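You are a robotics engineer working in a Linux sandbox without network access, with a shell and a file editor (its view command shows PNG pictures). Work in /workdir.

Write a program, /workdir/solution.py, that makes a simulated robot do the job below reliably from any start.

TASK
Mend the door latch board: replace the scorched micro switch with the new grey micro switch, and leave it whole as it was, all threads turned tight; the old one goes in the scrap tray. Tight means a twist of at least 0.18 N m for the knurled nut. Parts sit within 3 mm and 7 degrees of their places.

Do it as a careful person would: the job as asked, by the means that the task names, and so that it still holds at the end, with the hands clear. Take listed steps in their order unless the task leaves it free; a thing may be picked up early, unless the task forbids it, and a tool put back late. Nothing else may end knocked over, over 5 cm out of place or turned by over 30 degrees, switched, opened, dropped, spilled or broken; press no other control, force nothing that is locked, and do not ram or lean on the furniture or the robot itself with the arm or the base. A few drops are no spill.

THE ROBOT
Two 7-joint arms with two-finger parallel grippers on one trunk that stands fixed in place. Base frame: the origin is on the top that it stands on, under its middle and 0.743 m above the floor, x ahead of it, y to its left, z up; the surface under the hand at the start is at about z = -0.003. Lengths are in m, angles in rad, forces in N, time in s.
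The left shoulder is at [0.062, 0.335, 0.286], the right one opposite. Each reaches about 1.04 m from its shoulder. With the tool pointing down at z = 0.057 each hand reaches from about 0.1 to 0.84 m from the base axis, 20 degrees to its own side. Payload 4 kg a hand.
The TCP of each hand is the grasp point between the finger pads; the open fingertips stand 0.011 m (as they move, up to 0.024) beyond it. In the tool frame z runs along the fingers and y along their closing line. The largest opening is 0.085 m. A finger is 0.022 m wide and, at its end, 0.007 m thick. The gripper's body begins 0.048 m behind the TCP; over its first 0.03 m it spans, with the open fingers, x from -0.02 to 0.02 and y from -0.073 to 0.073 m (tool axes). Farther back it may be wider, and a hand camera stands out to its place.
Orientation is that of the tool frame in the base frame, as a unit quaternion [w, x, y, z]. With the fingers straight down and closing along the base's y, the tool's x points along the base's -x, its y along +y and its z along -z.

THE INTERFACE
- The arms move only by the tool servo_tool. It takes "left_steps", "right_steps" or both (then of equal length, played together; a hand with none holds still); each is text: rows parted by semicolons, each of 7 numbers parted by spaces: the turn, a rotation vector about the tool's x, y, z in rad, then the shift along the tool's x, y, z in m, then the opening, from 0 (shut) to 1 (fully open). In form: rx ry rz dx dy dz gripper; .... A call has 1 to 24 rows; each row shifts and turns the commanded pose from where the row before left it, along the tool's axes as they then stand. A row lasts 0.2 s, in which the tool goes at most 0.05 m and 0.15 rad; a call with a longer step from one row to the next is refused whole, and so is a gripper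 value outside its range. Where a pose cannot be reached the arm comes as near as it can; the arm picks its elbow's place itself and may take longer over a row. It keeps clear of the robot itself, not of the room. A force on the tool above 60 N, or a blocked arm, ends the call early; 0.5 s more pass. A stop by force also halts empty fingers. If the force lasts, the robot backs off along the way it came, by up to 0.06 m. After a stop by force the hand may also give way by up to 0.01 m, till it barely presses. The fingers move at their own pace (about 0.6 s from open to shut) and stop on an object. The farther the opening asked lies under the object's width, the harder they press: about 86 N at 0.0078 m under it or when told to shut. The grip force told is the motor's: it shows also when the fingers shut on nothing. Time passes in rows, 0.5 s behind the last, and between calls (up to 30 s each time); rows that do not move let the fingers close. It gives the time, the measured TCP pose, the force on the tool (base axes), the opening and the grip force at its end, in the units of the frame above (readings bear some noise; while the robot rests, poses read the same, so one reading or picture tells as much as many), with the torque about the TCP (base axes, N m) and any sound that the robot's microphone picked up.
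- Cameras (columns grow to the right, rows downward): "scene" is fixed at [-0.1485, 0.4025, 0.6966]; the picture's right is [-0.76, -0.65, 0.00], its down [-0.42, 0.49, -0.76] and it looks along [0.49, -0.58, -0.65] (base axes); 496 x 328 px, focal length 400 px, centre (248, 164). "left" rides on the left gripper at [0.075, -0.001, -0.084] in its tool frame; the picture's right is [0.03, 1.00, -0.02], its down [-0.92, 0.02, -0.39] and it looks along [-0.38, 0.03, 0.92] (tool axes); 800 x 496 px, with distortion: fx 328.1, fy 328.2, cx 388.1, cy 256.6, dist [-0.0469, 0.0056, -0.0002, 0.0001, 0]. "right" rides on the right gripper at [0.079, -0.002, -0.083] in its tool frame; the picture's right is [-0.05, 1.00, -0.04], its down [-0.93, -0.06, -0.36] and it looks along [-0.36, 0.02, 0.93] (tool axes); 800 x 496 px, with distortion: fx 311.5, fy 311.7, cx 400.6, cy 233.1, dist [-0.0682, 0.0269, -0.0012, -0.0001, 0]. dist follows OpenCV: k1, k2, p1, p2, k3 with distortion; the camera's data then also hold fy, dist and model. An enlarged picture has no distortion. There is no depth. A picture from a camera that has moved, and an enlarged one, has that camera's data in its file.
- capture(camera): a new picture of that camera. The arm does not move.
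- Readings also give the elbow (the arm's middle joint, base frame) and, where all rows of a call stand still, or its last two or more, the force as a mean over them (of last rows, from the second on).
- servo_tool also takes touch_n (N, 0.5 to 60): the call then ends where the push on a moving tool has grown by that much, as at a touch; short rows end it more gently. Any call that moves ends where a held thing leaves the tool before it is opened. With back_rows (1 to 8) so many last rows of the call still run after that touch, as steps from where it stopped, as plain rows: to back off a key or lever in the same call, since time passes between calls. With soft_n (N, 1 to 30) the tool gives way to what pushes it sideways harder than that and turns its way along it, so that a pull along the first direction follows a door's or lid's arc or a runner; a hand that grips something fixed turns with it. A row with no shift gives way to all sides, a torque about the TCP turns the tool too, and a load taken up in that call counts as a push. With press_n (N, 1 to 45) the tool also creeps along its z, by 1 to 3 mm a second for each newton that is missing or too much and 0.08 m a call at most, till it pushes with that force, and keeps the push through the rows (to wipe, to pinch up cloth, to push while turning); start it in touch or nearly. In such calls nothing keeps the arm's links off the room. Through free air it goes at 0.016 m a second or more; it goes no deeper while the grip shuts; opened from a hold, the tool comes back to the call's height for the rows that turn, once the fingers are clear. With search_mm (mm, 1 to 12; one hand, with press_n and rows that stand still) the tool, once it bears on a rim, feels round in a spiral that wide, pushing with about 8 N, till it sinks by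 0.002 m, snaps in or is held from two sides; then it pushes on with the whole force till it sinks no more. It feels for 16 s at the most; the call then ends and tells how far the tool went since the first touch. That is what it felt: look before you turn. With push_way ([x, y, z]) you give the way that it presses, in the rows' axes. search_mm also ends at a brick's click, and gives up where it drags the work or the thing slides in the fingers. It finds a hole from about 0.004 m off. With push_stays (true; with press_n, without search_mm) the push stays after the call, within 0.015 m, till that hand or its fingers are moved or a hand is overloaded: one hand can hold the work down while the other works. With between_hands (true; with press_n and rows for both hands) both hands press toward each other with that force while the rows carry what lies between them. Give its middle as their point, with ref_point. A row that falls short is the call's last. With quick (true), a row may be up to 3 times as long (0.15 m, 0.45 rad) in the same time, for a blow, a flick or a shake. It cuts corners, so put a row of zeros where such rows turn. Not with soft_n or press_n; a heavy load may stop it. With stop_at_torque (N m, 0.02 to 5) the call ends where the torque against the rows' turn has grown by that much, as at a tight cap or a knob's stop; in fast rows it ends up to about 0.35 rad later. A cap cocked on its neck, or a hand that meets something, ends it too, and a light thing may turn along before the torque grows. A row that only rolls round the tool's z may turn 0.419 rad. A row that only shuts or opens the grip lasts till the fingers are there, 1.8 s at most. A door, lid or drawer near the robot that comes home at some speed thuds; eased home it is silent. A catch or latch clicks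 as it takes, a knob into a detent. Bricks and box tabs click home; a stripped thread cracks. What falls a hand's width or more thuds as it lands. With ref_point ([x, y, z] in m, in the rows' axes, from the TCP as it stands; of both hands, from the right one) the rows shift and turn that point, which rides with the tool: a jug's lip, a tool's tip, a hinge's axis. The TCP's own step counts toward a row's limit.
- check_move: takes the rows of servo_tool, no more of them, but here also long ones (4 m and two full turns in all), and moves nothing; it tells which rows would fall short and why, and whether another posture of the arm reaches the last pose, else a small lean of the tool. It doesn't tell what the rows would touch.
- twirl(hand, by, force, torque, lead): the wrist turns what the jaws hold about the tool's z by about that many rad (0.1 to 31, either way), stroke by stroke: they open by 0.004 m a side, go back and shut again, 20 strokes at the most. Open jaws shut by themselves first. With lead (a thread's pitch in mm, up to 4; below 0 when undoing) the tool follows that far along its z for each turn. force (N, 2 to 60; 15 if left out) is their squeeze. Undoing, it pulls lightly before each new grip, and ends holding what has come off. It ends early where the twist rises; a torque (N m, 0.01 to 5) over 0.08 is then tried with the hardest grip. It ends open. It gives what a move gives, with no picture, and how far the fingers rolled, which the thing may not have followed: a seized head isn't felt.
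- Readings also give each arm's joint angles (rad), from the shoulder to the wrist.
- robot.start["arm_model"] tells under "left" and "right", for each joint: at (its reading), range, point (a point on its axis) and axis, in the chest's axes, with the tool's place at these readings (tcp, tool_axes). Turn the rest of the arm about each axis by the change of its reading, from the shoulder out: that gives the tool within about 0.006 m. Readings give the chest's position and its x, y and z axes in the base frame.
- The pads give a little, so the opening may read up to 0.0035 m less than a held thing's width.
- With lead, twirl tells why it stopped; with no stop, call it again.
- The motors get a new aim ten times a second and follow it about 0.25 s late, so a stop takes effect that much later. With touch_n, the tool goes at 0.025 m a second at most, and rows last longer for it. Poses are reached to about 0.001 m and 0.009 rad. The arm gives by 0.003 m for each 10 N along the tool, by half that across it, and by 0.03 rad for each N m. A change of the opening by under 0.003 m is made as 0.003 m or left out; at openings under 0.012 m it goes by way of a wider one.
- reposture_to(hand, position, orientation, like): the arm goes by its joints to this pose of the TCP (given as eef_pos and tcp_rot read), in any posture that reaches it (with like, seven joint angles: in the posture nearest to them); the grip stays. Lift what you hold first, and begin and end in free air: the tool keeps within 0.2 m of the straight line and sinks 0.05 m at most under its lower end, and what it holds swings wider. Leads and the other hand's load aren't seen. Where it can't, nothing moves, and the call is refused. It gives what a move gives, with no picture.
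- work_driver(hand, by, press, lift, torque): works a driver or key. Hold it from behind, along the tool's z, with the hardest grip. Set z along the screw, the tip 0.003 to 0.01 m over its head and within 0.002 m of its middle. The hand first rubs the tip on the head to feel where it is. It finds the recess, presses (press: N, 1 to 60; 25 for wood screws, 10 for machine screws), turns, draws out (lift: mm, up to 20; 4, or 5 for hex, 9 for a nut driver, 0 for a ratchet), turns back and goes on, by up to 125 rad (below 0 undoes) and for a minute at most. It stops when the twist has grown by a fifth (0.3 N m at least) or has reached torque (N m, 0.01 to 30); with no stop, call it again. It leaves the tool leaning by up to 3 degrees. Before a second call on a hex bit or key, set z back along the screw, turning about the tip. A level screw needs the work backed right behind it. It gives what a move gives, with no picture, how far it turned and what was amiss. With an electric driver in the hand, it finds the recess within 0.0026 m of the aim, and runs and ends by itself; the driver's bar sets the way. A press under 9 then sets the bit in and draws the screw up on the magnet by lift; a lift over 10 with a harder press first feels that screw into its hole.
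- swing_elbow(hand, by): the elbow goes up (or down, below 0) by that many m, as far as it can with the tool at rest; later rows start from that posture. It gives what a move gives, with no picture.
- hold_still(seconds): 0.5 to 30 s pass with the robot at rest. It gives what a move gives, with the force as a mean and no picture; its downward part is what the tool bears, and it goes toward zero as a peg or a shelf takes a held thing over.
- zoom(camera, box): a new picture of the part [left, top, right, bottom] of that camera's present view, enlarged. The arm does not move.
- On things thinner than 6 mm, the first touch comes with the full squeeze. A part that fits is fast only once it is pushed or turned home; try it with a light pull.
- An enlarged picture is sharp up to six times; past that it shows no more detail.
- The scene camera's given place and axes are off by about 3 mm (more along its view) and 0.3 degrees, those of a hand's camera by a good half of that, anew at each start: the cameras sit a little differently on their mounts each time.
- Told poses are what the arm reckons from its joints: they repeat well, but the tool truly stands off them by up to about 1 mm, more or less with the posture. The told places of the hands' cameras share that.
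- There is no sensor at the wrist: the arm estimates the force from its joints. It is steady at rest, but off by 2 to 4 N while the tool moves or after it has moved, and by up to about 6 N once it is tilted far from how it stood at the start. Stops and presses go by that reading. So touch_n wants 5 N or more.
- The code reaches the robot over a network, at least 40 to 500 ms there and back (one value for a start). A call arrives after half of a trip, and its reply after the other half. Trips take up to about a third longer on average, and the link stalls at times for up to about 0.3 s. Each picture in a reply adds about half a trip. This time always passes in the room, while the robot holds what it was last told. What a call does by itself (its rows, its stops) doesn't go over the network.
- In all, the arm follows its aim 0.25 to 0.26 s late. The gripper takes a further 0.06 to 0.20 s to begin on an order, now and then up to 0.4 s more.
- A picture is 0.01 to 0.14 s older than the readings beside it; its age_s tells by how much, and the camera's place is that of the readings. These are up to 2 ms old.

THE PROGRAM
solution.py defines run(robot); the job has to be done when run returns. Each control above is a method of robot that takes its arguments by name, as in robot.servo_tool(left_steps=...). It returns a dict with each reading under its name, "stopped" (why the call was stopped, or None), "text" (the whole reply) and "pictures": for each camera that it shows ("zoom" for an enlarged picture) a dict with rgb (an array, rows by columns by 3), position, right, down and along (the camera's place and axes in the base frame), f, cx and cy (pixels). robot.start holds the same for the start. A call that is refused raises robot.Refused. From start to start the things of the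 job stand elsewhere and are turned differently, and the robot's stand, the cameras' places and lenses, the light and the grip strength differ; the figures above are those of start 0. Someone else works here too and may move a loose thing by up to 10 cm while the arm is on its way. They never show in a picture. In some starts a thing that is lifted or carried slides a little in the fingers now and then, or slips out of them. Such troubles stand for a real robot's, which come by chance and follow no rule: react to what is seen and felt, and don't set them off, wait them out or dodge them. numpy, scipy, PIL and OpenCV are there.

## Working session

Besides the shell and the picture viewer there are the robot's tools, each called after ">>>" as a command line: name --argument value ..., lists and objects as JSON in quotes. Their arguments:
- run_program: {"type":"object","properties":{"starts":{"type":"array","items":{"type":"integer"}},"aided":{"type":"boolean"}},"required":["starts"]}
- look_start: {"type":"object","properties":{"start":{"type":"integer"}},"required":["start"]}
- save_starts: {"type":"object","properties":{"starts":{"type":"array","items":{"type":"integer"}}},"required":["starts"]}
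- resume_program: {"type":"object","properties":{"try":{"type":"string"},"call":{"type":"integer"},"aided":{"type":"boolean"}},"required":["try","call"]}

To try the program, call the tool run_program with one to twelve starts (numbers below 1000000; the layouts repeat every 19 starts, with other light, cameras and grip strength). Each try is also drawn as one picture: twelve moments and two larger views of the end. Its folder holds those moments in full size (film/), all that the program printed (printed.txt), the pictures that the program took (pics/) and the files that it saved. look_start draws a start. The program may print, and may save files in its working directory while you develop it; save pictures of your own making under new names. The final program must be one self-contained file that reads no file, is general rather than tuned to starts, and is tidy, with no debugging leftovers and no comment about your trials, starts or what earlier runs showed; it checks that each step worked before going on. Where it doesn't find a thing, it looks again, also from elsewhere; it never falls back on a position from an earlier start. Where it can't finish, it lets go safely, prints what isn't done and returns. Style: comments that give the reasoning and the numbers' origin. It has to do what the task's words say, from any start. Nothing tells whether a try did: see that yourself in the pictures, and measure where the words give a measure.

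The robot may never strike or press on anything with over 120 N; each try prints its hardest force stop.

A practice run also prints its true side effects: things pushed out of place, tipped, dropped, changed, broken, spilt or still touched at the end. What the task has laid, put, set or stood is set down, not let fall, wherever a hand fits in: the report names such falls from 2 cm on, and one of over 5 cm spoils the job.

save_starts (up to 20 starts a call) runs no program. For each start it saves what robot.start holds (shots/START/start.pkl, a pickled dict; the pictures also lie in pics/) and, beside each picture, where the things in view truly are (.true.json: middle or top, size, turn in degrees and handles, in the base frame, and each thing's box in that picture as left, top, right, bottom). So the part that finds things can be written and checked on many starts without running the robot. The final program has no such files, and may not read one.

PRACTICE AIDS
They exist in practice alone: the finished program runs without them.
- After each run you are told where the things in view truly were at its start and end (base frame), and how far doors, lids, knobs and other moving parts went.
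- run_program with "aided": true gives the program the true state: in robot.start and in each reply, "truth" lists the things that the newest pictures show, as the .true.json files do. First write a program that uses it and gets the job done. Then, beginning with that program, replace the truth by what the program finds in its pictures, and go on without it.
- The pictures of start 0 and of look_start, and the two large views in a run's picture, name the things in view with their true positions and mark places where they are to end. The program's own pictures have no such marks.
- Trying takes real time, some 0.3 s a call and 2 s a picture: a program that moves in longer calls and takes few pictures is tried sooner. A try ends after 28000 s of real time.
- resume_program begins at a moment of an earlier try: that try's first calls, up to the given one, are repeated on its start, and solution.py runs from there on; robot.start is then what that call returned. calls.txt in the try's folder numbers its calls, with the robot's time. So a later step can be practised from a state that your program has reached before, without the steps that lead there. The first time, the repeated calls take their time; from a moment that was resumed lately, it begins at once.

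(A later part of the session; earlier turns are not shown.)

View /workdir/dev/scenes0.png

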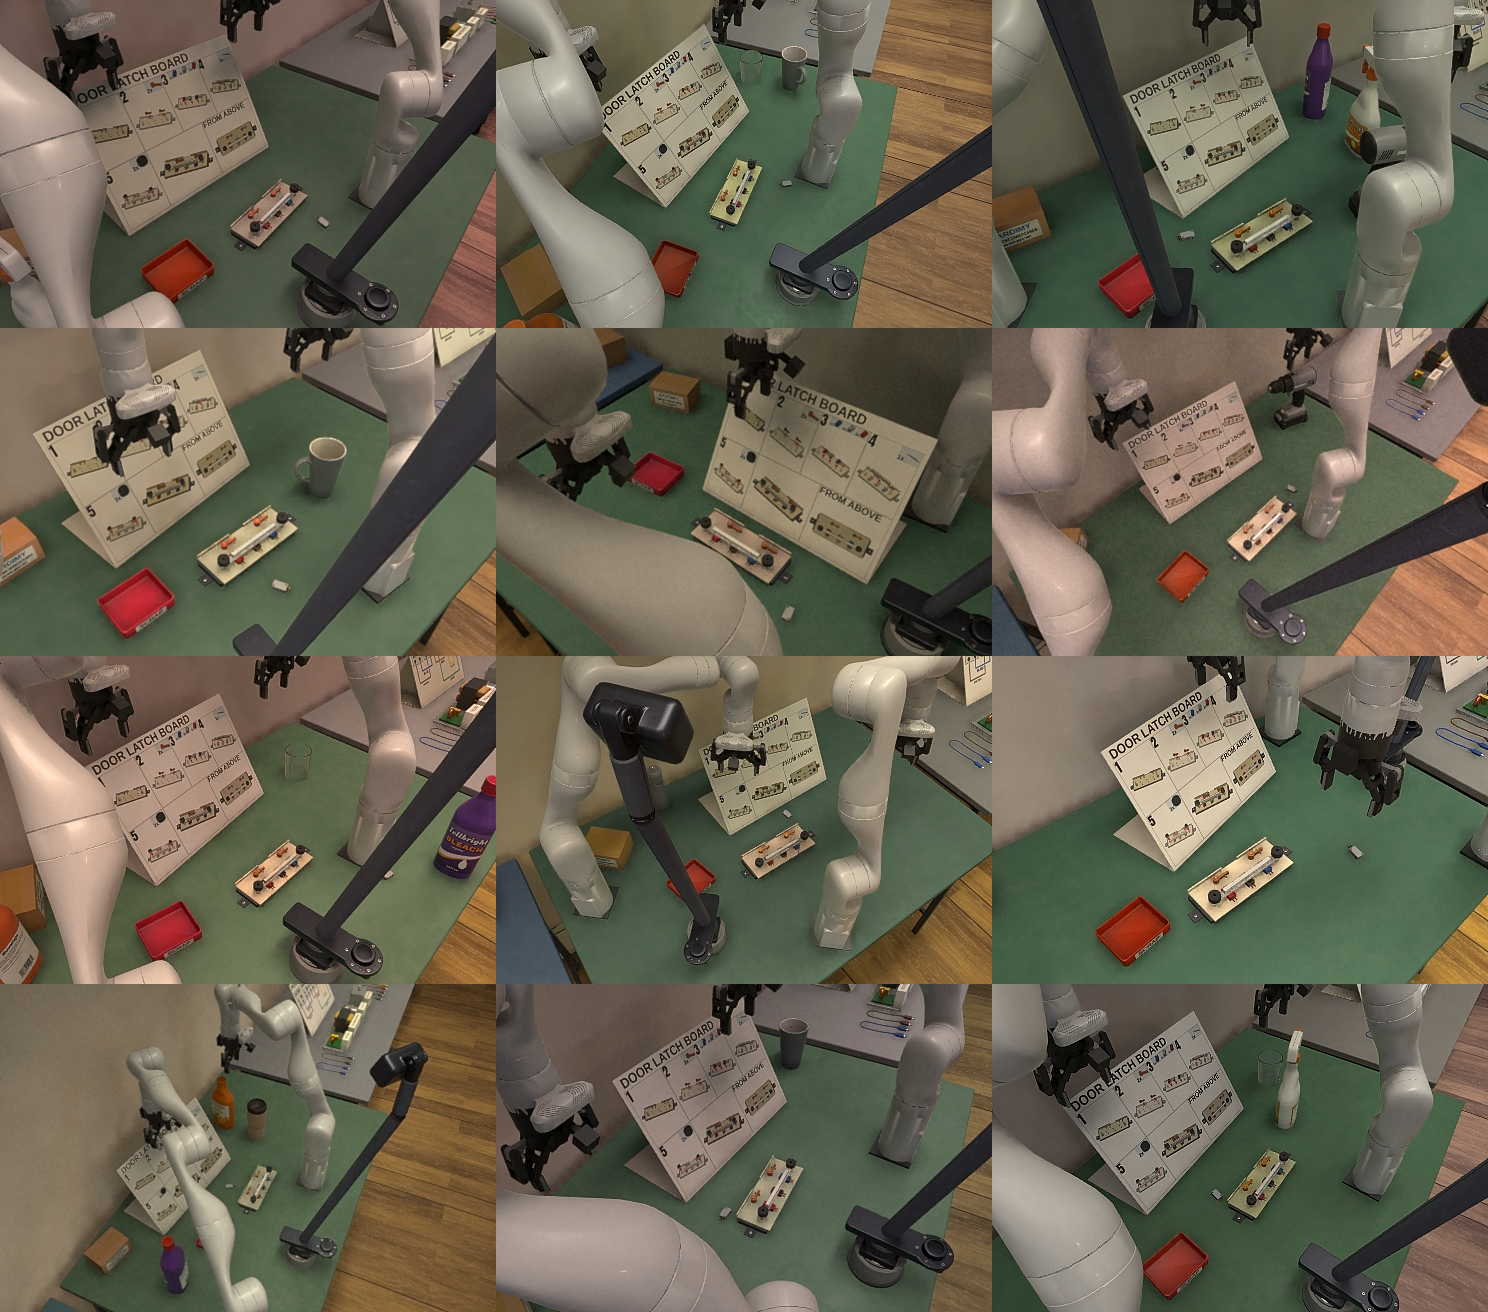

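View /workdir/dev/scenes1.png

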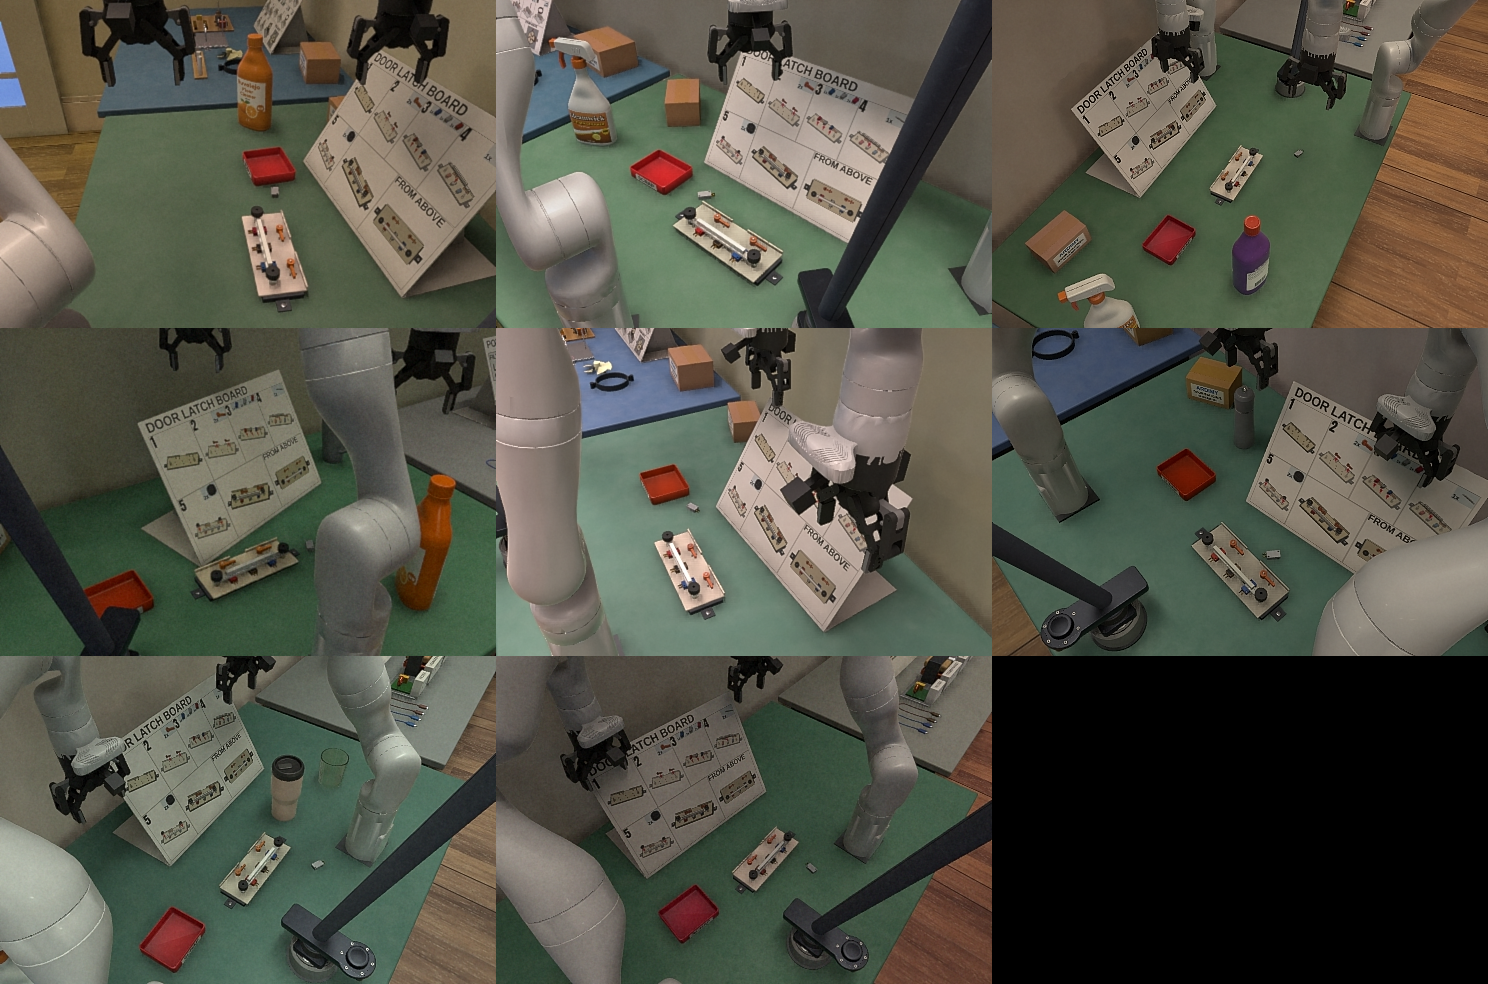

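```bash
cd /workdir; python3 -c "
import json
for s in range(20):
    seen=[]
    print('---',s)
    for c in ['scene','left','right']:
        for t in json.load(open(f'shots/{s}/pics/000_{c}.true.json'))['things']:
            k=(t['name'],tuple(t.get('centre',t.get('top'))))
            if k in seen or t['name']=='latch scrap': continue
            seen.append(k)
            print(' ',c[0],t['name'].replace(' micro switch',''),*k[1],'|',*t['size'],'|',t['yaw'],t.get('tilt') or '',*t.get('foot_top_z',[]))
" | head -220
```

```text
--- 0
  s cam lever 0.246 -0.081 0.017 | 0.036 0.013 0.011 | -88.0  0.012 0.023
  s cam lever 0.249 -0.169 0.017 | 0.036 0.013 0.011 | -88.0  0.012 0.023
  s red 0.204 -0.071 0.017 | 0.034 0.017 0.01 | -178.0  0.012 0.021
  s grey 0.119 -0.171 0.002 | 0.034 0.017 0.01 | -8.0  -0.003 0.006
  s blue 0.207 -0.16 0.017 | 0.034 0.017 0.01 | -178.0  0.012 0.021
  s keeper bar 0.21 -0.115 0.029 | 0.169 0.011 0.015 | -88.0  0.021 0.036
  s knurled nut 0.207 -0.038 0.033 | 0.023 0.022 0.015 | -88.0  0.026 0.041
  s knurled nut 0.213 -0.191 0.034 | 0.023 0.022 0.015 | 6.0  0.026 0.041
  s scorched 0.206 -0.116 0.017 | 0.034 0.017 0.01 | -178.0  0.012 0.021
  s latch leaflet 0.505 -0.094 0.14 | 0.452 0.207 0.285 | -95.0  -0.003 0.282
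  s switch carton 0.514 0.298 0.031 | 0.133 0.089 0.069 | -118.0  -0.003 0.066
  s scrap tray 0.264 0.134 0.01 | 0.116 0.096 0.027 | -97.0  -0.003 0.024
  s kitchen cleaner spray 0.328 0.364 0.132 | 0.111 0.058 0.27 | -173.0  -0.003 0.267
--- 1
  s cam lever 0.264 -0.131 0.017 | 0.037 0.013 0.011 | -86.0  0.011 0.023
  s cam lever 0.269 -0.219 0.017 | 0.037 0.013 0.011 | -86.0  0.011 0.023
  s red 0.222 -0.122 0.016 | 0.035 0.017 0.01 | -176.0  0.011 0.021
  s grey 0.127 -0.244 0.001 | 0.035 0.017 0.01 | 37.0  -0.004 0.006
  s blue 0.227 -0.212 0.016 | 0.035 0.017 0.01 | -176.0  0.011 0.021
  s keeper bar 0.228 -0.166 0.029 | 0.171 0.011 0.015 | -86.0  0.021 0.036
  s knurled nut 0.224 -0.089 0.033 | 0.023 0.022 0.015 | -86.0  0.026 0.041
  s knurled nut 0.233 -0.243 0.033 | 0.023 0.022 0.015 | -86.0  0.026 0.041
  s scorched 0.224 -0.167 0.016 | 0.035 0.017 0.01 | -176.0  0.011 0.021
  s latch leaflet 0.468 -0.263 0.134 | 0.435 0.199 0.275 | -97.0  -0.004 0.271
  s tumbler 0.41 -0.632 0.042 | 0.08 0.078 0.092 | -13.0  -0.004 0.088
  s latte mug 0.25 -0.643 0.064 | 0.12 0.084 0.135 | 143.0  -0.004 0.131
  s switch carton 0.543 0.265 0.03 | 0.136 0.092 0.067 | -24.0  -0.004 0.064
  s scrap tray 0.289 0.103 0.01 | 0.112 0.099 0.027 | -85.0  -0.004 0.024
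--- 2
  s cam lever 0.241 -0.104 0.022 | 0.039 0.014 0.012 | -49.0  0.016 0.028
  s cam lever 0.302 -0.175 0.022 | 0.039 0.014 0.012 | -49.0  0.016 0.028
  s red 0.199 -0.123 0.021 | 0.037 0.018 0.01 | -139.0  0.016 0.026
  s grey 0.237 0.016 0.005 | 0.037 0.018 0.01 | 111.0  0.0 0.01
  s blue 0.262 -0.196 0.021 | 0.037 0.018 0.01 | -139.0  0.016 0.026
  s keeper bar 0.233 -0.156 0.034 | 0.181 0.012 0.016 | -49.0  0.026 0.042
  s knurled nut 0.18 -0.094 0.04 | 0.025 0.024 0.016 | 89.0  0.032 0.048
  s knurled nut 0.286 -0.218 0.039 | 0.025 0.024 0.016 | 128.0  0.031 0.047
  s scorched 0.231 -0.159 0.021 | 0.037 0.018 0.01 | -139.0  0.016 0.026
  s cordless drill 0.335 -0.425 0.111 | 0.186 0.075 0.222 | -74.0  0.0 0.222
  s latch leaflet 0.509 -0.024 0.128 | 0.406 0.186 0.257 | -38.0  0.0 0.257
  s kitchen cleaner spray 0.574 -0.404 0.135 | 0.111 0.058 0.27 | -165.0  0.0 0.27
  s bleach bottle 0.752 -0.304 0.133 | 0.088 0.07 0.266 | 164.0  0.0 0.266
--- 3
  s cam lever 0.303 -0.127 0.015 | 0.041 0.015 0.013 | -84.0  0.009 0.021
  s cam lever 0.313 -0.225 0.015 | 0.041 0.015 0.013 | -84.0  0.009 0.021
  s red 0.255 -0.119 0.014 | 0.039 0.019 0.011 | -174.0  0.009 0.02
  s grey 0.154 -0.155 -0.002 | 0.039 0.019 0.011 | -150.0  -0.008 0.003
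  s blue 0.266 -0.219 0.014 | 0.039 0.019 0.011 | -174.0  0.009 0.02
  s keeper bar 0.265 -0.167 0.028 | 0.19 0.013 0.017 | -84.0  0.02 0.036
  s knurled nut 0.256 -0.082 0.033 | 0.026 0.025 0.017 | -84.0  0.025 0.041
  s knurled nut 0.274 -0.253 0.034 | 0.026 0.025 0.017 | 12.0  0.026 0.043
  s scorched 0.26 -0.169 0.014 | 0.039 0.019 0.011 | -174.0  0.009 0.02
  s latte mug 0.324 -0.403 0.06 | 0.12 0.084 0.135 | 65.0  -0.008 0.127
  s latch leaflet 0.548 -0.096 0.131 | 0.44 0.202 0.278 | -77.0  -0.008 0.27
  s scrap tray 0.292 0.098 0.006 | 0.115 0.098 0.027 | -84.0  -0.008 0.019
  s switch carton 0.55 0.275 0.025 | 0.129 0.089 0.066 | -78.0  -0.008 0.058
--- 4
  s cam lever 0.405 -0.034 0.013 | 0.038 0.014 0.012 | 175.0  0.007 0.019
  s cam lever 0.313 -0.026 0.013 | 0.038 0.014 0.012 | 175.0  0.007 0.019
  s red 0.42 0.009 0.012 | 0.036 0.018 0.01 | 85.0  0.007 0.017
  s grey 0.214 0.072 -0.003 | 0.036 0.018 0.01 | -83.0  -0.008 0.002
  s blue 0.327 0.017 0.012 | 0.036 0.018 0.01 | 85.0  0.007 0.017
  s keeper bar 0.374 0.008 0.025 | 0.178 0.012 0.016 | 175.0  0.017 0.033
  s knurled nut 0.454 0.002 0.03 | 0.024 0.023 0.016 | 175.0  0.022 0.038
  s knurled nut 0.294 0.015 0.03 | 0.024 0.023 0.016 | 175.0  0.022 0.038
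  s scorched 0.374 0.013 0.012 | 0.036 0.018 0.01 | 85.0  0.007 0.017
  s latch leaflet 0.318 -0.18 0.128 | 0.431 0.198 0.272 | 175.0  -0.008 0.264
  s scrap tray 0.665 -0.075 0.005 | 0.113 0.094 0.026 | -179.0  -0.008 0.018
--- 5
  s cam lever 0.203 -0.163 0.023 | 0.042 0.015 0.013 | -91.0  0.017 0.029
  s cam lever 0.201 -0.265 0.023 | 0.042 0.015 0.013 | -91.0  0.017 0.029
  s red 0.155 -0.149 0.022 | 0.04 0.02 0.011 | 179.0  0.017 0.028
  s grey 0.199 -0.387 0.005 | 0.04 0.02 0.011 | -170.0  -0.001 0.01
  s blue 0.153 -0.253 0.022 | 0.04 0.02 0.011 | 179.0  0.017 0.028
  s keeper bar 0.159 -0.2 0.036 | 0.196 0.013 0.017 | -91.0  0.028 0.045
  s knurled nut 0.161 -0.111 0.043 | 0.027 0.026 0.017 | 132.0  0.034 0.052
  s knurled nut 0.157 -0.288 0.042 | 0.027 0.026 0.017 | -91.0  0.033 0.05
  s scorched 0.154 -0.201 0.022 | 0.04 0.02 0.011 | 179.0  0.017 0.028
  s cordless drill 0.427 -0.645 0.11 | 0.186 0.075 0.222 | 69.0  -0.001 0.222
  s latch leaflet 0.481 -0.226 0.13 | 0.414 0.19 0.262 | -96.0  -0.001 0.261
  s vinegar bottle 0.388 0.278 0.136 | 0.076 0.076 0.273 | -13.0  -0.001 0.273
  s scrap tray 0.24 0.075 0.012 | 0.117 0.098 0.026 | -85.0  -0.001 0.025
  s switch carton 0.54 0.266 0.036 | 0.121 0.089 0.073 | -43.0  -0.001 0.072
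--- 6
  s cam lever 0.223 -0.101 0.018 | 0.036 0.013 0.011 | -94.0  0.012 0.023
  s cam lever 0.217 -0.188 0.018 | 0.036 0.013 0.011 | -94.0  0.012 0.023
  s red 0.183 -0.086 0.017 | 0.035 0.017 0.01 | 176.0  0.012 0.022
  s grey -0.016 -0.291 0.002 | 0.035 0.017 0.01 | 75.0  -0.003 0.007
  s blue 0.176 -0.175 0.017 | 0.035 0.017 0.01 | 176.0  0.012 0.022
  s keeper bar 0.183 -0.13 0.029 | 0.17 0.011 0.015 | -94.0  0.022 0.036
  s knurled nut 0.189 -0.054 0.034 | 0.023 0.022 0.015 | -94.0  0.026 0.041
  s knurled nut 0.178 -0.206 0.034 | 0.023 0.022 0.015 | -94.0  0.026 0.041
  s scorched 0.179 -0.131 0.017 | 0.035 0.017 0.01 | 176.0  0.012 0.022
  s tumbler 0.388 -0.506 0.043 | 0.08 0.078 0.092 | 130.0  -0.003 0.089
  s latch leaflet 0.498 -0.139 0.135 | 0.437 0.2 0.276 | -88.0  -0.003 0.273
  s switch carton 0.571 0.307 0.032 | 0.133 0.091 0.07 | -27.0  -0.003 0.067
  s scrap tray 0.274 0.142 0.01 | 0.112 0.095 0.026 | -107.0  -0.003 0.023
  s cleaner bottle 0.433 0.387 0.123 | 0.1 0.062 0.252 | 118.0  -0.003 0.249
--- 7
  s cam lever 0.293 -0.122 0.02 | 0.04 0.014 0.012 | -48.0  0.014 0.026
  s cam lever 0.358 -0.194 0.02 | 0.04 0.014 0.012 | -48.0  0.014 0.026
  s red 0.25 -0.144 0.019 | 0.038 0.019 0.011 | -138.0  0.014 0.025
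  s grey 0.45 -0.176 0.003 | 0.038 0.019 0.011 | 52.0  -0.003 0.008
  s blue 0.317 -0.217 0.019 | 0.038 0.019 0.011 | -138.0  0.014 0.025
  s keeper bar 0.286 -0.176 0.033 | 0.188 0.012 0.017 | -48.0  0.025 0.041
  s knurled nut 0.229 -0.114 0.038 | 0.026 0.025 0.017 | -48.0  0.03 0.046
  s knurled nut 0.344 -0.239 0.038 | 0.026 0.025 0.017 | -48.0  0.03 0.046
  s scorched 0.284 -0.18 0.019 | 0.038 0.019 0.011 | -138.0  0.014 0.025
  s latch leaflet 0.55 -0.091 0.127 | 0.41 0.188 0.259 | -46.0  -0.003 0.256
  s pepper mill 0.438 0.238 0.087 | 0.056 0.056 0.18 | 45.0  -0.003 0.177
  s scrap tray 0.155 0.075 0.011 | 0.113 0.095 0.026 | -35.0  -0.003 0.024
--- 8
  s cam lever 0.569 -0.042 0.015 | 0.042 0.015 0.013 | 177.0  0.009 0.022
  s cam lever 0.468 -0.036 0.015 | 0.042 0.015 0.013 | 177.0  0.009 0.022
  s red 0.585 0.006 0.014 | 0.04 0.02 0.011 | 87.0  0.009 0.02
  s grey 0.292 0.112 -0.003 | 0.04 0.02 0.011 | -104.0  -0.009 0.002
  s blue 0.482 0.011 0.014 | 0.04 0.02 0.011 | 87.0  0.009 0.02
  s keeper bar 0.534 0.003 0.028 | 0.196 0.013 0.017 | 177.0  0.02 0.037
  s knurled nut 0.623 -0.001 0.034 | 0.027 0.026 0.017 | 177.0  0.025 0.042
  s knurled nut 0.446 0.008 0.034 | 0.027 0.026 0.017 | 46.0  0.026 0.043
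  s scorched 0.534 0.008 0.014 | 0.04 0.02 0.011 | 87.0  0.009 0.02
  s latch leaflet 0.434 -0.268 0.125 | 0.424 0.195 0.268 | -170.0  -0.009 0.259
--- 9
  s grey 0.342 -0.176 0.004 | 0.035 0.017 0.01 | -151.0  0.0 0.009
  s keeper bar 0.226 -0.207 0.032 | 0.172 0.011 0.015 | -91.0  0.024 0.04
  s knurled nut 0.228 -0.13 0.037 | 0.024 0.022 0.015 | -145.0  0.03 0.045
  s knurled nut 0.224 -0.285 0.037 | 0.024 0.022 0.015 | -91.0  0.029 0.044
  s cleaner bottle 0.511 -0.483 0.125 | 0.1 0.062 0.252 | 164.0  0.0 0.251
  s latch leaflet 0.531 -0.112 0.134 | 0.425 0.195 0.268 | -100.0  0.0 0.268
  s travel mug 0.354 -0.478 0.087 | 0.082 0.082 0.175 | 146.0  0.0 0.175
  s scrap tray 0.302 0.051 0.013 | 0.118 0.097 0.026 | -87.0  0.0 0.026
  s bleach bottle 0.341 0.25 0.133 | 0.088 0.07 0.266 | 106.0  0.0 0.266
  s switch carton 0.603 0.253 0.033 | 0.125 0.086 0.066 | -102.0  0.0 0.066
--- 10
  s cam lever 0.281 -0.008 0.014 | 0.036 0.013 0.011 | -86.0  0.009 0.02
  s cam lever 0.287 -0.095 0.014 | 0.036 0.013 0.011 | -86.0  0.009 0.02
  s red 0.239 0.0 0.013 | 0.034 0.017 0.01 | -176.0  0.009 0.018
  s grey 0.319 0.062 -0.001 | 0.034 0.017 0.01 | 90.0  -0.006 0.003
  s blue 0.246 -0.088 0.013 | 0.034 0.017 0.01 | -176.0  0.009 0.018
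  s keeper bar 0.246 -0.043 0.026 | 0.169 0.011 0.015 | -86.0  0.018 0.033
  s knurled nut 0.24 0.033 0.03 | 0.023 0.022 0.015 | -86.0  0.023 0.038
  s knurled nut 0.252 -0.118 0.03 | 0.023 0.022 0.015 | -86.0  0.023 0.038
  s scorched 0.242 -0.044 0.013 | 0.034 0.017 0.01 | -176.0  0.009 0.018
  s latch leaflet 0.493 -0.143 0.13 | 0.432 0.198 0.273 | -94.0  -0.006 0.267
  s switch carton 0.537 0.457 0.031 | 0.13 0.088 0.075 | -21.0  -0.006 0.069
  s scrap tray 0.304 0.226 0.007 | 0.112 0.1 0.026 | -100.0  -0.006 0.02
  s kitchen cleaner spray 0.249 0.467 0.129 | 0.111 0.058 0.27 | -112.0  -0.006 0.264
  s latte mug 0.464 -0.536 0.061 | 0.12 0.084 0.135 | -56.0  -0.006 0.129
--- 11
  s cam lever 0.296 -0.116 0.015 | 0.038 0.014 0.012 | -85.0  0.009 0.021
  s cam lever 0.304 -0.207 0.015 | 0.038 0.014 0.012 | -85.0  0.009 0.021
  s red 0.252 -0.107 0.014 | 0.036 0.018 0.01 | -175.0  0.009 0.019
  s grey 0.341 -0.052 -0.001 | 0.036 0.018 0.01 | 168.0  -0.006 0.004
  s blue 0.259 -0.201 0.014 | 0.036 0.018 0.01 | -175.0  0.009 0.019
  s keeper bar 0.26 -0.153 0.027 | 0.178 0.012 0.016 | -85.0  0.019 0.035
  s knurled nut 0.254 -0.073 0.032 | 0.024 0.023 0.016 | 22.0  0.025 0.04
  s knurled nut 0.266 -0.233 0.033 | 0.024 0.023 0.016 | -15.0  0.025 0.041
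  s scorched 0.256 -0.154 0.014 | 0.036 0.018 0.01 | -175.0  0.009 0.019
  s kitchen cleaner spray 0.363 -0.4 0.129 | 0.111 0.058 0.27 | 111.0  -0.006 0.263
  s tumbler 0.508 -0.518 0.04 | 0.08 0.078 0.092 | -125.0  -0.006 0.086
  s latch leaflet 0.566 -0.117 0.135 | 0.447 0.205 0.282 | -84.0  -0.006 0.276
  s switch carton 0.586 0.26 0.027 | 0.136 0.09 0.066 | -75.0  -0.006 0.06
  s scrap tray 0.295 0.149 0.008 | 0.119 0.093 0.028 | -95.0  -0.006 0.022
--- 12
  s cam lever 0.401 0.057 0.021 | 0.037 0.013 0.011 | -174.0  0.015 0.026
  s cam lever 0.312 0.047 0.021 | 0.037 0.013 0.011 | -174.0  0.015 0.026
  s red 0.408 0.1 0.02 | 0.035 0.017 0.01 | 96.0  0.015 0.025
  s grey 0.546 0.052 0.005 | 0.035 0.017 0.01 | 175.0  0.0 0.01
  s blue 0.318 0.09 0.02 | 0.035 0.017 0.01 | 96.0  0.015 0.025
  s keeper bar 0.364 0.091 0.032 | 0.173 0.011 0.015 | -174.0  0.025 0.04
  s knurled nut 0.442 0.099 0.039 | 0.024 0.023 0.015 | -152.0  0.031 0.046
  s knurled nut 0.287 0.083 0.037 | 0.024 0.023 0.015 | -174.0  0.029 0.045
  s scorched 0.363 0.095 0.02 | 0.035 0.017 0.01 | 96.0  0.015 0.025
  s latch leaflet 0.488 -0.172 0.135 | 0.427 0.196 0.27 | -167.0  0.0 0.27
  s scrap tray 0.644 0.06 0.013 | 0.117 0.099 0.026 | -168.0  0.0 0.026
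--- 13
  s cam lever 0.287 0.117 0.022 | 0.039 0.014 0.012 | -141.0  0.016 0.028
  s cam lever 0.213 0.058 0.022 | 0.039 0.014 0.012 | -141.0  0.016 0.028
  s red 0.269 0.16 0.021 | 0.037 0.018 0.01 | 129.0  0.016 0.026
  s grey 0.392 0.138 0.005 | 0.037 0.018 0.01 | -90.0  0.0 0.01
  s blue 0.193 0.099 0.021 | 0.037 0.018 0.01 | 129.0  0.016 0.026
  s keeper bar 0.235 0.127 0.034 | 0.184 0.012 0.016 | -141.0  0.026 0.042
  s knurled nut 0.299 0.179 0.041 | 0.025 0.024 0.016 | -60.0  0.033 0.049
  s knurled nut 0.17 0.075 0.039 | 0.025 0.024 0.016 | -141.0  0.031 0.047
  s scorched 0.231 0.13 0.021 | 0.037 0.018 0.01 | 129.0  0.016 0.026
  s latch leaflet 0.408 -0.076 0.132 | 0.419 0.192 0.265 | -141.0  0.0 0.264
  s scrap tray 0.48 0.232 0.013 | 0.117 0.094 0.027 | -139.0  0.0 0.027
  s kitchen cleaner spray 0.659 0.396 0.135 | 0.111 0.058 0.27 | -111.0  0.0 0.269
--- 14
  s cam lever 0.48 0.01 0.02 | 0.036 0.013 0.011 | -179.0  0.014 0.025
  s cam lever 0.393 0.008 0.02 | 0.036 0.013 0.011 | -179.0  0.014 0.025
  s red 0.491 0.052 0.019 | 0.034 0.017 0.01 | 91.0  0.014 0.024
  s grey 0.277 0.16 0.004 | 0.034 0.017 0.01 | 164.0  -0.001 0.009
  s blue 0.402 0.05 0.019 | 0.034 0.017 0.01 | 91.0  0.014 0.024
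  s keeper bar 0.448 0.047 0.031 | 0.168 0.011 0.015 | -179.0  0.024 0.038
  s knurled nut 0.523 0.048 0.036 | 0.023 0.022 0.015 | -27.0  0.028 0.043
  s knurled nut 0.372 0.045 0.035 | 0.023 0.022 0.015 | -179.0  0.028 0.043
  s scorched 0.447 0.051 0.019 | 0.034 0.017 0.01 | 91.0  0.014 0.024
  s latch leaflet 0.442 -0.275 0.14 | 0.444 0.204 0.281 | -178.0  -0.001 0.28
  s bleach bottle 0.731 0.229 0.132 | 0.088 0.07 0.266 | -18.0  -0.001 0.266
  s scrap tray 0.739 -0.01 0.012 | 0.116 0.096 0.026 | 178.0  -0.001 0.026
--- 15
  s cam lever 0.298 -0.113 0.011 | 0.036 0.013 0.011 | -50.0  0.006 0.017
  s cam lever 0.355 -0.18 0.011 | 0.036 0.013 0.011 | -50.0  0.006 0.017
  s red 0.259 -0.132 0.011 | 0.035 0.017 0.01 | -140.0  0.006 0.015
  s grey 0.395 -0.276 -0.004 | 0.035 0.017 0.01 | -170.0  -0.009 0.001
  s blue 0.317 -0.2 0.011 | 0.035 0.017 0.01 | -140.0  0.006 0.015
  s keeper bar 0.29 -0.162 0.023 | 0.17 0.011 0.015 | -50.0  0.015 0.03
  s knurled nut 0.241 -0.104 0.028 | 0.023 0.022 0.015 | -50.0  0.02 0.035
  s knurled nut 0.34 -0.22 0.028 | 0.023 0.022 0.015 | 33.0  0.021 0.036
  s scorched 0.288 -0.166 0.011 | 0.035 0.017 0.01 | -140.0  0.006 0.015
  s cleaner bottle 0.294 -0.474 0.117 | 0.1 0.062 0.252 | -175.0  -0.009 0.242
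  s latch leaflet 0.534 -0.093 0.129 | 0.436 0.2 0.275 | -32.0  -0.009 0.266
--- 16
  s cam lever 0.31 -0.167 0.017 | 0.037 0.013 0.011 | -91.0  0.011 0.022
  s cam lever 0.308 -0.257 0.017 | 0.037 0.013 0.011 | -91.0  0.011 0.022
  s red 0.268 -0.155 0.016 | 0.035 0.017 0.01 | 179.0  0.011 0.021
  s grey 0.373 -0.023 0.001 | 0.035 0.017 0.01 | -64.0  -0.004 0.005
  s blue 0.266 -0.246 0.016 | 0.035 0.017 0.01 | 179.0  0.011 0.021Exception ignored on flushing sys.stdout:
BrokenPipeError: [Errno 32] Broken pipe
```

>>> save_starts --starts '[20,21,22,23,24,25,26,27,28,29,30,31,32,33,34,35,36,37,38,44]'

```text
shots/20: start.pkl, pics/000_scene.true.json, pics/000_right.true.json, pics/000_left.true.json
shots/21: start.pkl, pics/000_scene.true.json, pics/000_right.true.json, pics/000_left.true.json
shots/22: start.pkl, pics/000_scene.true.json, pics/000_right.true.json, pics/000_left.true.json
shots/23: start.pkl, pics/000_scene.true.json, pics/000_right.true.json, pics/000_left.true.json
shots/24: start.pkl, pics/000_scene.true.json, pics/000_right.true.json, pics/000_left.true.json
shots/25: start.pkl, pics/000_scene.true.json, pics/000_right.true.json, pics/000_left.true.json
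shots/26: start.pkl, pics/000_scene.true.json, pics/000_right.true.json, pics/000_left.true.json
shots/27: start.pkl, pics/000_scene.true.json, pics/000_right.true.json, pics/000_left.true.json
shots/28: start.pkl, pics/000_scene.true.json, pics/000_right.true.json, pics/000_left.true.json
shots/29: start.pkl, pics/000_scene.true.json, pics/000_right.true.json, pics/000_left.true.json
shots/30: start.pkl, pics/000_scene.true.json, pics/000_right.true.json, pics/000_left.true.json
shots/31: start.pkl, pics/000_scene.true.json, pics/000_right.true.json, pics/000_left.true.json
shots/32: start.pkl, pics/000_scene.true.json, pics/000_right.true.json, pics/000_left.true.json
shots/33: start.pkl, pics/000_scene.true.json, pics/000_right.true.json, pics/000_left.true.json
shots/34: start.pkl, pics/000_scene.true.json, pics/000_right.true.json, pics/000_left.true.json
shots/35: start.pkl, pics/000_scene.true.json, pics/000_right.true.json, pics/000_left.true.json
shots/36: start.pkl, pics/000_scene.true.json, pics/000_right.true.json, pics/000_left.true.json
shots/37: start.pkl, pics/000_scene.true.json, pics/000_right.true.json, pics/000_left.true.json
shots/38: start.pkl, pics/000_scene.true.json, pics/000_right.true.json, pics/000_left.true.json
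shots/44: start.pkl, pics/000_scene.true.json, pics/000_right.true.json, pics/000_left.true.json
```

```bash
cd /workdir; cat > dev/summ.py <<'E'
import json,os,sys,numpy as np
def things(s):
    seen={}
    for c in ['scene','left','right']:
        for t in json.load(open(f'/workdir/shots/{s}/pics/000_{c}.true.json'))['things']:
            k=(t['name'],tuple(t.get('centre',t.get('top'))))
            seen.setdefault(k,t)
    return list(seen.values())
if __name__=='__main__':
  for s in sorted(map(int,os.listdir('shots')),key=lambda s:(s%19,s)):
    T={t['name']:t for t in things(s)}
    f=lambda n:('%6.3f %6.3f %4d'%(*T[n]['centre'][:2],T[n]['yaw'])+(' t%d'%T[n]['tilt'] if T[n]['tilt'] else '') if n in T else '       -          ')
    b=T.get('keeper bar'); sc=T.get('scorched micro switch')
    print('%2d %3d'%(s%19,s),'bar',f('keeper bar'),b['size'][0] if b else '','grey',f('grey micro switch'),'tray',f('scrap tray'),'leaf',f('latch leaflet'),'%.3f'%np.linalg.norm(np.subtract(b['centre'],sc['centre'])[:2]) if b and sc else '')
E
python3 dev/summ.py
```

```text
 0   0 bar  0.210 -0.115  -88 0.169 grey  0.119 -0.171   -8 tray  0.264  0.134  -97 leaf  0.505 -0.094  -95 0.004
 0  19 bar  0.210 -0.115  -88 0.169 grey  0.119 -0.171   -8 tray  0.264  0.134  -97 leaf  0.505 -0.094  -95 0.004
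 0  38 bar  0.210 -0.115  -88 0.169 grey  0.119 -0.171   -8 tray  0.264  0.134  -97 leaf  0.505 -0.094  -95 
 1   1 bar  0.228 -0.166  -86 0.171 grey  0.127 -0.244   37 tray  0.289  0.103  -85 leaf  0.468 -0.263  -97 0.004
 1  20 bar  0.228 -0.166  -86 0.171 grey  0.127 -0.244   37 tray  0.289  0.103  -85 leaf  0.468 -0.263  -97 0.004
 2   2 bar  0.233 -0.156  -49 0.181 grey  0.237  0.016  111 tray        -           leaf  0.509 -0.024  -38 0.004
 2  21 bar  0.233 -0.156  -49 0.181 grey  0.237  0.016  111 tray        -           leaf  0.509 -0.024  -38 0.005
 3   3 bar  0.265 -0.167  -84 0.19 grey  0.154 -0.155 -150 tray  0.292  0.098  -84 leaf  0.548 -0.096  -77 0.005
 3  22 bar  0.265 -0.167  -84 0.19 grey  0.154 -0.155 -150 tray  0.292  0.098  -84 leaf  0.548 -0.096  -77 0.005
 4   4 bar  0.374  0.008  175 0.178 grey  0.214  0.072  -83 tray  0.665 -0.075 -179 leaf  0.318 -0.180  175 0.005
 4  23 bar  0.374  0.008  175 0.178 grey  0.214  0.072  -83 tray  0.665 -0.075 -179 leaf  0.319 -0.178  176 0.005
 5   5 bar  0.159 -0.200  -91 0.196 grey  0.199 -0.387 -170 tray  0.240  0.075  -85 leaf  0.481 -0.226  -96 0.005
 5  24 bar  0.159 -0.200  -91 0.196 grey  0.200 -0.387 -170 tray  0.240  0.075  -85 leaf  0.481 -0.226  -96 0.005
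 6   6 bar  0.183 -0.130  -94 0.17 grey -0.016 -0.291   75 tray  0.274  0.142 -107 leaf  0.498 -0.139  -88 0.004
 6  25 bar  0.183 -0.130  -94 0.17 grey -0.016 -0.291   75 tray        -           leaf  0.498 -0.139  -88 0.004
 6  44 bar  0.183 -0.130  -94 0.17 grey -0.016 -0.291   75 tray  0.274  0.142 -107 leaf  0.498 -0.139  -88 0.004
 7   7 bar  0.286 -0.176  -48 0.188 grey  0.450 -0.176   52 tray  0.155  0.075  -35 leaf  0.550 -0.091  -46 0.004
 7  26 bar  0.286 -0.176  -48 0.188 grey  0.450 -0.176   52 tray        -           leaf  0.550 -0.091  -46 0.004
 8   8 bar  0.534  0.003  177 0.196 grey  0.292  0.112 -104 tray        -           leaf  0.434 -0.268 -170 0.005
 8  27 bar  0.534  0.003  177 0.196 grey  0.292  0.112 -104 tray        -           leaf  0.434 -0.268 -170 0.005
 9   9 bar  0.226 -0.207  -91 0.172 grey  0.342 -0.176 -151 tray  0.302  0.051  -87 leaf  0.531 -0.112 -100 
 9  28 bar  0.226 -0.207  -91 0.172 grey  0.342 -0.175 -151 tray  0.302  0.051  -87 leaf  0.531 -0.112 -100 0.004
10  10 bar  0.246 -0.043  -86 0.169 grey  0.319  0.062   90 tray  0.304  0.226 -100 leaf  0.493 -0.143  -94 0.004
10  29 bar  0.246 -0.043  -86 0.169 grey  0.319  0.062   90 tray  0.304  0.226 -100 leaf  0.493 -0.143  -94 0.004
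11  11 bar  0.260 -0.153  -85 0.178 grey  0.341 -0.052  168 tray  0.295  0.149  -95 leaf  0.566 -0.117  -84 0.004
11  30 bar  0.260 -0.153  -85 0.178 grey  0.341 -0.052  168 tray  0.295  0.149  -95 leaf  0.566 -0.117  -84 0.004
12  12 bar  0.364  0.091 -174 0.173 grey  0.546  0.052  175 tray  0.644  0.060 -168 leaf  0.488 -0.172 -167 0.004
12  31 bar  0.364  0.091 -174 0.173 grey  0.546  0.052  175 tray  0.644  0.060 -168 leaf  0.488 -0.172 -167 0.004
13  13 bar  0.235  0.127 -141 0.184 grey  0.392  0.138  -90 tray  0.480  0.232 -139 leaf  0.408 -0.076 -141 0.005
13  32 bar  0.235  0.127 -141 0.184 grey  0.392  0.138  -90 tray  0.480  0.232 -139 leaf  0.408 -0.076 -141 0.005
14  14 bar  0.448  0.047 -179 0.168 grey  0.277  0.160  164 tray  0.739 -0.010  178 leaf  0.442 -0.275 -178 0.004
14  33 bar  0.448  0.047 -179 0.168 grey  0.277  0.160  164 tray        -           leaf  0.442 -0.275 -178 0.004
15  15 bar  0.290 -0.162  -50 0.17 grey  0.395 -0.276 -170 tray        -           leaf  0.534 -0.093  -32 0.004
15  34 bar  0.290 -0.162  -50 0.17 grey  0.395 -0.276 -170 tray        -           leaf  0.534 -0.093  -32 0.004
16  16 bar  0.272 -0.200  -91 0.173 grey  0.373 -0.023  -64 tray  0.337  0.090  -92 leaf  0.531 -0.239  -86 0.005
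16  35 bar  0.272 -0.200  -91 0.173 grey  0.373 -0.023  -64 tray  0.337  0.090  -92 leaf  0.531 -0.239  -86 0.005
17  17 bar  0.234 -0.062  -88 0.181 grey  0.323 -0.079  147 tray  0.308  0.208  -87 leaf  0.503 -0.120  -79 0.004
17  36 bar  0.234 -0.062  -88 0.181 grey  0.323 -0.079  147 tray  0.308  0.208  -87 leaf  0.503 -0.120  -79 0.004
18  18 bar  0.215 -0.100  -85 0.171 grey  0.117 -0.207 -110 tray  0.249  0.160  -81 leaf  0.520 -0.178  -84 0.004
18  37 bar  0.215 -0.100  -85 0.171 grey  0.117 -0.207 -110 tray  0.249  0.160  -81 leaf  0.520 -0.178  -84 0.004
```

```bash
cd /workdir; cat > dev/base0.py <<'E'
import numpy as np, cv2, pickle
from scipy.spatial.transform import Rotation as Rot
def R_of(q): return Rot.from_quat([q[1],q[2],q[3],q[0]]).as_matrix()
def q_of(R):
    q=Rot.from_matrix(R).as_quat(); return [float(q[3]),float(q[0]),float(q[1]),float(q[2])]
def down(yaw):
    # tool x points along heading yaw
    c,s=np.cos(yaw),np.sin(yaw)
    x=np.array([c,s,0]); z=np.array([0,0,-1.]); return np.column_stack([x,np.cross(z,x),z])
class H:
    def __init__(s,robot,name):
        s.r=robot; s.n=name; s.last=robot.start; s.g=1.0
    def pose(s): return np.array(s.last[s.n+'_eef_pos']),R_of(s.last[s.n+'_tcp_rot'])
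    def rows(s,rows,**k):
        t='; '.join(' '.join('%.6f'%v for v in r) for r in rows)
        s.last=s.r.servo_tool(**{s.n+'_steps':t},**k); return s.last
    def show(s,tag):
        l=s.last;n=s.n
        print(tag,'t',l['time_s'],l[n+'_eef_pos'],l[n+'_tcp_rot'],'F',l[n+'_wrist_force'],'T',l[n+'_torque'],'w',l[n+'_gripper_width'],l[n+'_grasp_force'],'q',l[n+'_joint angles'],l['stopped'],list(l.get('pictures',{})))
    def go(s,p,R=None,g=None,step=0.04,**k):
        p0,R0=s.pose(); p=np.array(p,float)
        if R is None: R=R0
        if g is not None: s.g=g
        rv=Rot.from_matrix(R0.T@R).as_rotvec()
        n=int(max(1,np.ceil(np.linalg.norm(p-p0)/step),np.ceil(np.linalg.norm(rv)/0.14)))
        rows=[];Rc=R0
        for i in range(n):
            rows.append([*(rv/n),*(Rc.T@(p-p0)/n),s.g]); Rc=Rc@Rot.from_rotvec(rv/n).as_matrix()
        for i in range(0,n,24): s.rows(rows[i:i+24],**k)
        s.show('go %s'%np.round(p,4))
        return s.last
def save(name,x): pickle.dump(x,open(name+'.pkl','wb'))
E
cat dev/base0.py > solution.py; cat >> solution.py <<'E'
def run(robot):
    print([k for k in dir(robot) if not k.startswith('_')])
    T={t['name']:t for t in robot.start['truth']} if isinstance(robot.start['truth'],list) else print(robot.start['truth'])
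    h=H(robot,'right')
    b=T['keeper bar']; c=np.array(b['centre'])
    r=robot.zoom(camera='scene',box=[70,30,280,240]); print(r['text'])
    h.go([0.3,-0.12,0.32],down(np.pi))
    print(h.last['text'])
    r=robot.capture(camera='right'); print(r['text']); print(r.keys())
    for box in ([130,150,400,320],[400,150,670,320],[130,280,400,450],[400,280,670,450]):
        r=robot.zoom(camera='right',box=box)
    print({k:(v if k!='rgb' else v.shape) for k,v in r['pictures']['zoom'].items()})
    h.go([c[0]+0.02,c[1],0.10],down(np.pi))
    r=robot.capture(camera='right'); print(r['truth'])
    r=robot.zoom(camera='right',box=[150,100,650,400])
    r=robot.zoom(camera='right',box=[330,170,470,270])
    print({k:(v if k!='rgb' else v.shape) for k,v in r['pictures']['zoom'].items()})
    r=robot.zoom(camera='right',box=[200,170,340,270])
    h.go([c[0]+0.02,c[1],0.10],down(np.pi/2))
    r=robot.capture(camera='right')
    r=robot.zoom(camera='right',box=[250,150,550,400])
    g=np.array(T['grey micro switch']['centre'])
    h.go([g[0]+0.03,g[1]+0.0,0.10],down(np.pi/4))
    r=robot.capture(camera='right')
E
```

```text
(no output)
```

>>> run_program --starts '[0]' --aided true

```text
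start 0: the program ran to its end; ended at 19 s after 17 calls; force stops 0; side effects: none; picture: runs/003_start0/film.png
truly, at the start (base frame, m): cam lever middle [0.246, -0.081, 0.017], turned -88.0 degrees; cam lever middle [0.249, -0.169, 0.017], turned -88.0 degrees; red micro switch middle [0.204, -0.071, 0.017], turned -178.0 degrees; grey micro switch middle [0.119, -0.171, 0.002], turned -8.0 degrees; blue micro switch middle [0.207, -0.16, 0.017], turned -178.0 degrees; keeper bar middle [0.21, -0.115, 0.029], turned -88.0 degrees; knurled nut middle [0.207, -0.038, 0.033], turned -88.0 degrees; knurled nut middle [0.213, -0.191, 0.034], turned 6.0 degrees; scorched micro switch middle [0.206, -0.116, 0.017], turned -178.0 degrees; latch scrap top [0.264, 0.134, 0.001], turned -97.0 degrees; cleaner bottle middle [0.429, -0.452, 0.123], turned -50.0 degrees; latch leaflet middle [0.505, -0.094, 0.14], turned -95.0 degrees; switch carton middle [0.514, 0.298, 0.031], turned -118.0 degrees; scrap tray middle [0.264, 0.134, 0.01], turned -97.0 degrees
truly, at the end (base frame, m): cam lever middle [0.246, -0.081, 0.017], turned -88.0 degrees; cam lever middle [0.249, -0.169, 0.017], turned -88.0 degrees; red micro switch middle [0.204, -0.071, 0.017], turned -178.0 degrees; grey micro switch middle [0.119, -0.171, 0.002], turned -8.0 degrees; blue micro switch middle [0.207, -0.16, 0.017], turned -178.0 degrees; keeper bar middle [0.21, -0.115, 0.029], turned -88.0 degrees; knurled nut middle [0.207, -0.038, 0.033], turned -88.0 degrees; knurled nut middle [0.213, -0.191, 0.034], turned 6.0 degrees; scorched micro switch middle [0.206, -0.116, 0.017], turned -178.0 degrees; latch scrap top [0.264, 0.134, 0.001], turned -97.0 degrees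; latch leaflet middle [0.505, -0.094, 0.14], turned -95.0 degrees; scrap tray middle [0.264, 0.134, 0.01], turned -97.0 degrees; switch carton middle [0.514, 0.298, 0.031], turned -118.0 degrees; cleaner bottle middle [0.429, -0.452, 0.123], turned -50.0 degrees
'centre': [0.249, -0.169, 0.017], 'size': [0.036, 0.013, 0.011], 'yaw': -88.0, 'tilt': 0, 'foot_top_z': [0.012, 0.023]}, {'name': 'red micro switch', 'centre': [0.204, -0.071, 0.017], 'size': [0.034, 0.017, 0.01], 'yaw': -178.0, 'tilt': 0, 'foot_top_z': [0.012, 0.021]}, {'name': 'grey micro switch', 'centre': [0.119, -0.171, 0.002], 'size': [0.034, 0.017, 0.01], 'yaw': -8.0, 'tilt': 0, 'foot_top_z': [-0.003, 0.006]}, {'name': 'blue micro switch', 'centre': [0.207, -0.16, 0.017], 'size': [0.034, 0.017, 0.01], 'yaw': -178.0, 'tilt': 0, 'foot_top_z': [0.012, 0.021]}, {'name': 'keeper bar', 'centre': [0.21, -0.115, 0.029], 'size': [0.169, 0.011, 0.015], 'yaw': -88.0, 'tilt': 0, 'foot_top_z': [0.021, 0.036]}, {'name': 'knurled nut', 'centre': [0.207, -0.038, 0.033], 'size': [0.023, 0.022, 0.015], 'yaw': -88.0, 'tilt': 0, 'foot_top_z': [0.026, 0.041]}, {'name': 'knurled nut', 'centre': [0.213, -0.191, 0.034], 'size': [0.023, 0.022, 0.015], 'yaw': 6.0, 'tilt': 0, 'foot_top_z': [0.026, 0.041]}, {'name': 'scorched micro switch', 'centre': [0.206, -0.116, 0.017], 'size': [0.034, 0.017, 0.01], 'yaw': -178.0, 'tilt': 0, 'foot_top_z': [0.012, 0.021]}, {'name': 'latch scrap', 'top': [0.264, 0.134, 0.001], 'size': [0.11, 0.09], 'yaw': -97.0}, {'name': 'latch leaflet', 'centre': [0.505, -0.094, 0.14], 'size': [0.452, 0.207, 0.285], 'yaw': -95.0, 'tilt': 0, 'foot_top_z': [-0.003, 0.282]}, {'name': 'scrap tray', 'centre': [0.264, 0.134, 0.01], 'size': [0.116, 0.096, 0.027], 'yaw': -97.0, 'tilt': 0, 'foot_top_z': [-0.003, 0.024]},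 {'name': 'switch carton', 'centre': [0.514, 0.298, 0.031], 'size': [0.133, 0.089, 0.069], 'yaw': -118.0, 'tilt': 0, 'foot_top_z': [-0.003, 0.066]}, {'name': 'cleaner bottle', 'centre': [0.429, -0.452, 0.123], 'size': [0.1, 0.062, 0.252], 'yaw': -50.0, 'tilt': 0, 'foot_top_z': [-0.003, 0.248]}]
{'position': array([ 0.1488, -0.1156,  0.1842]), 'right': array([0.0521, 0.9975, 0.0462]), 'down': array([ 0.931 , -0.0652,  0.3591]), 'along': array([ 0.3612,  0.0243, -0.9322]), 'f': 1547.5, 'cx': 402.9, 'cy': 314.8, 'age_s': 0.056, 'rgb': (499, 800, 3)}
go [ 0.23  -0.115  0.1  ] t 14.6 [0.2309, -0.1147, 0.0991] [-0.002, 0.709, 0.705, -0.001] F [-1.1, 0.5, -0.5] T [-0.07, -0.18, -0.01] w 0.0851 0.0 q [0.457, 0.367, -0.541, 2.33, 0.372, 0.524, 0.272] None []
go [ 0.149 -0.171  0.1  ] t 18.2 [0.1681, -0.1581, 0.1005] [0.0, 0.885, 0.466, -0.001] F [-0.8, -0.3, 0.3] T [0.04, 0.06, 0.04] w 0.0851 0.1 q [0.414, 0.262, -0.695, 2.529, 0.396, 0.442, -0.485] None []
```

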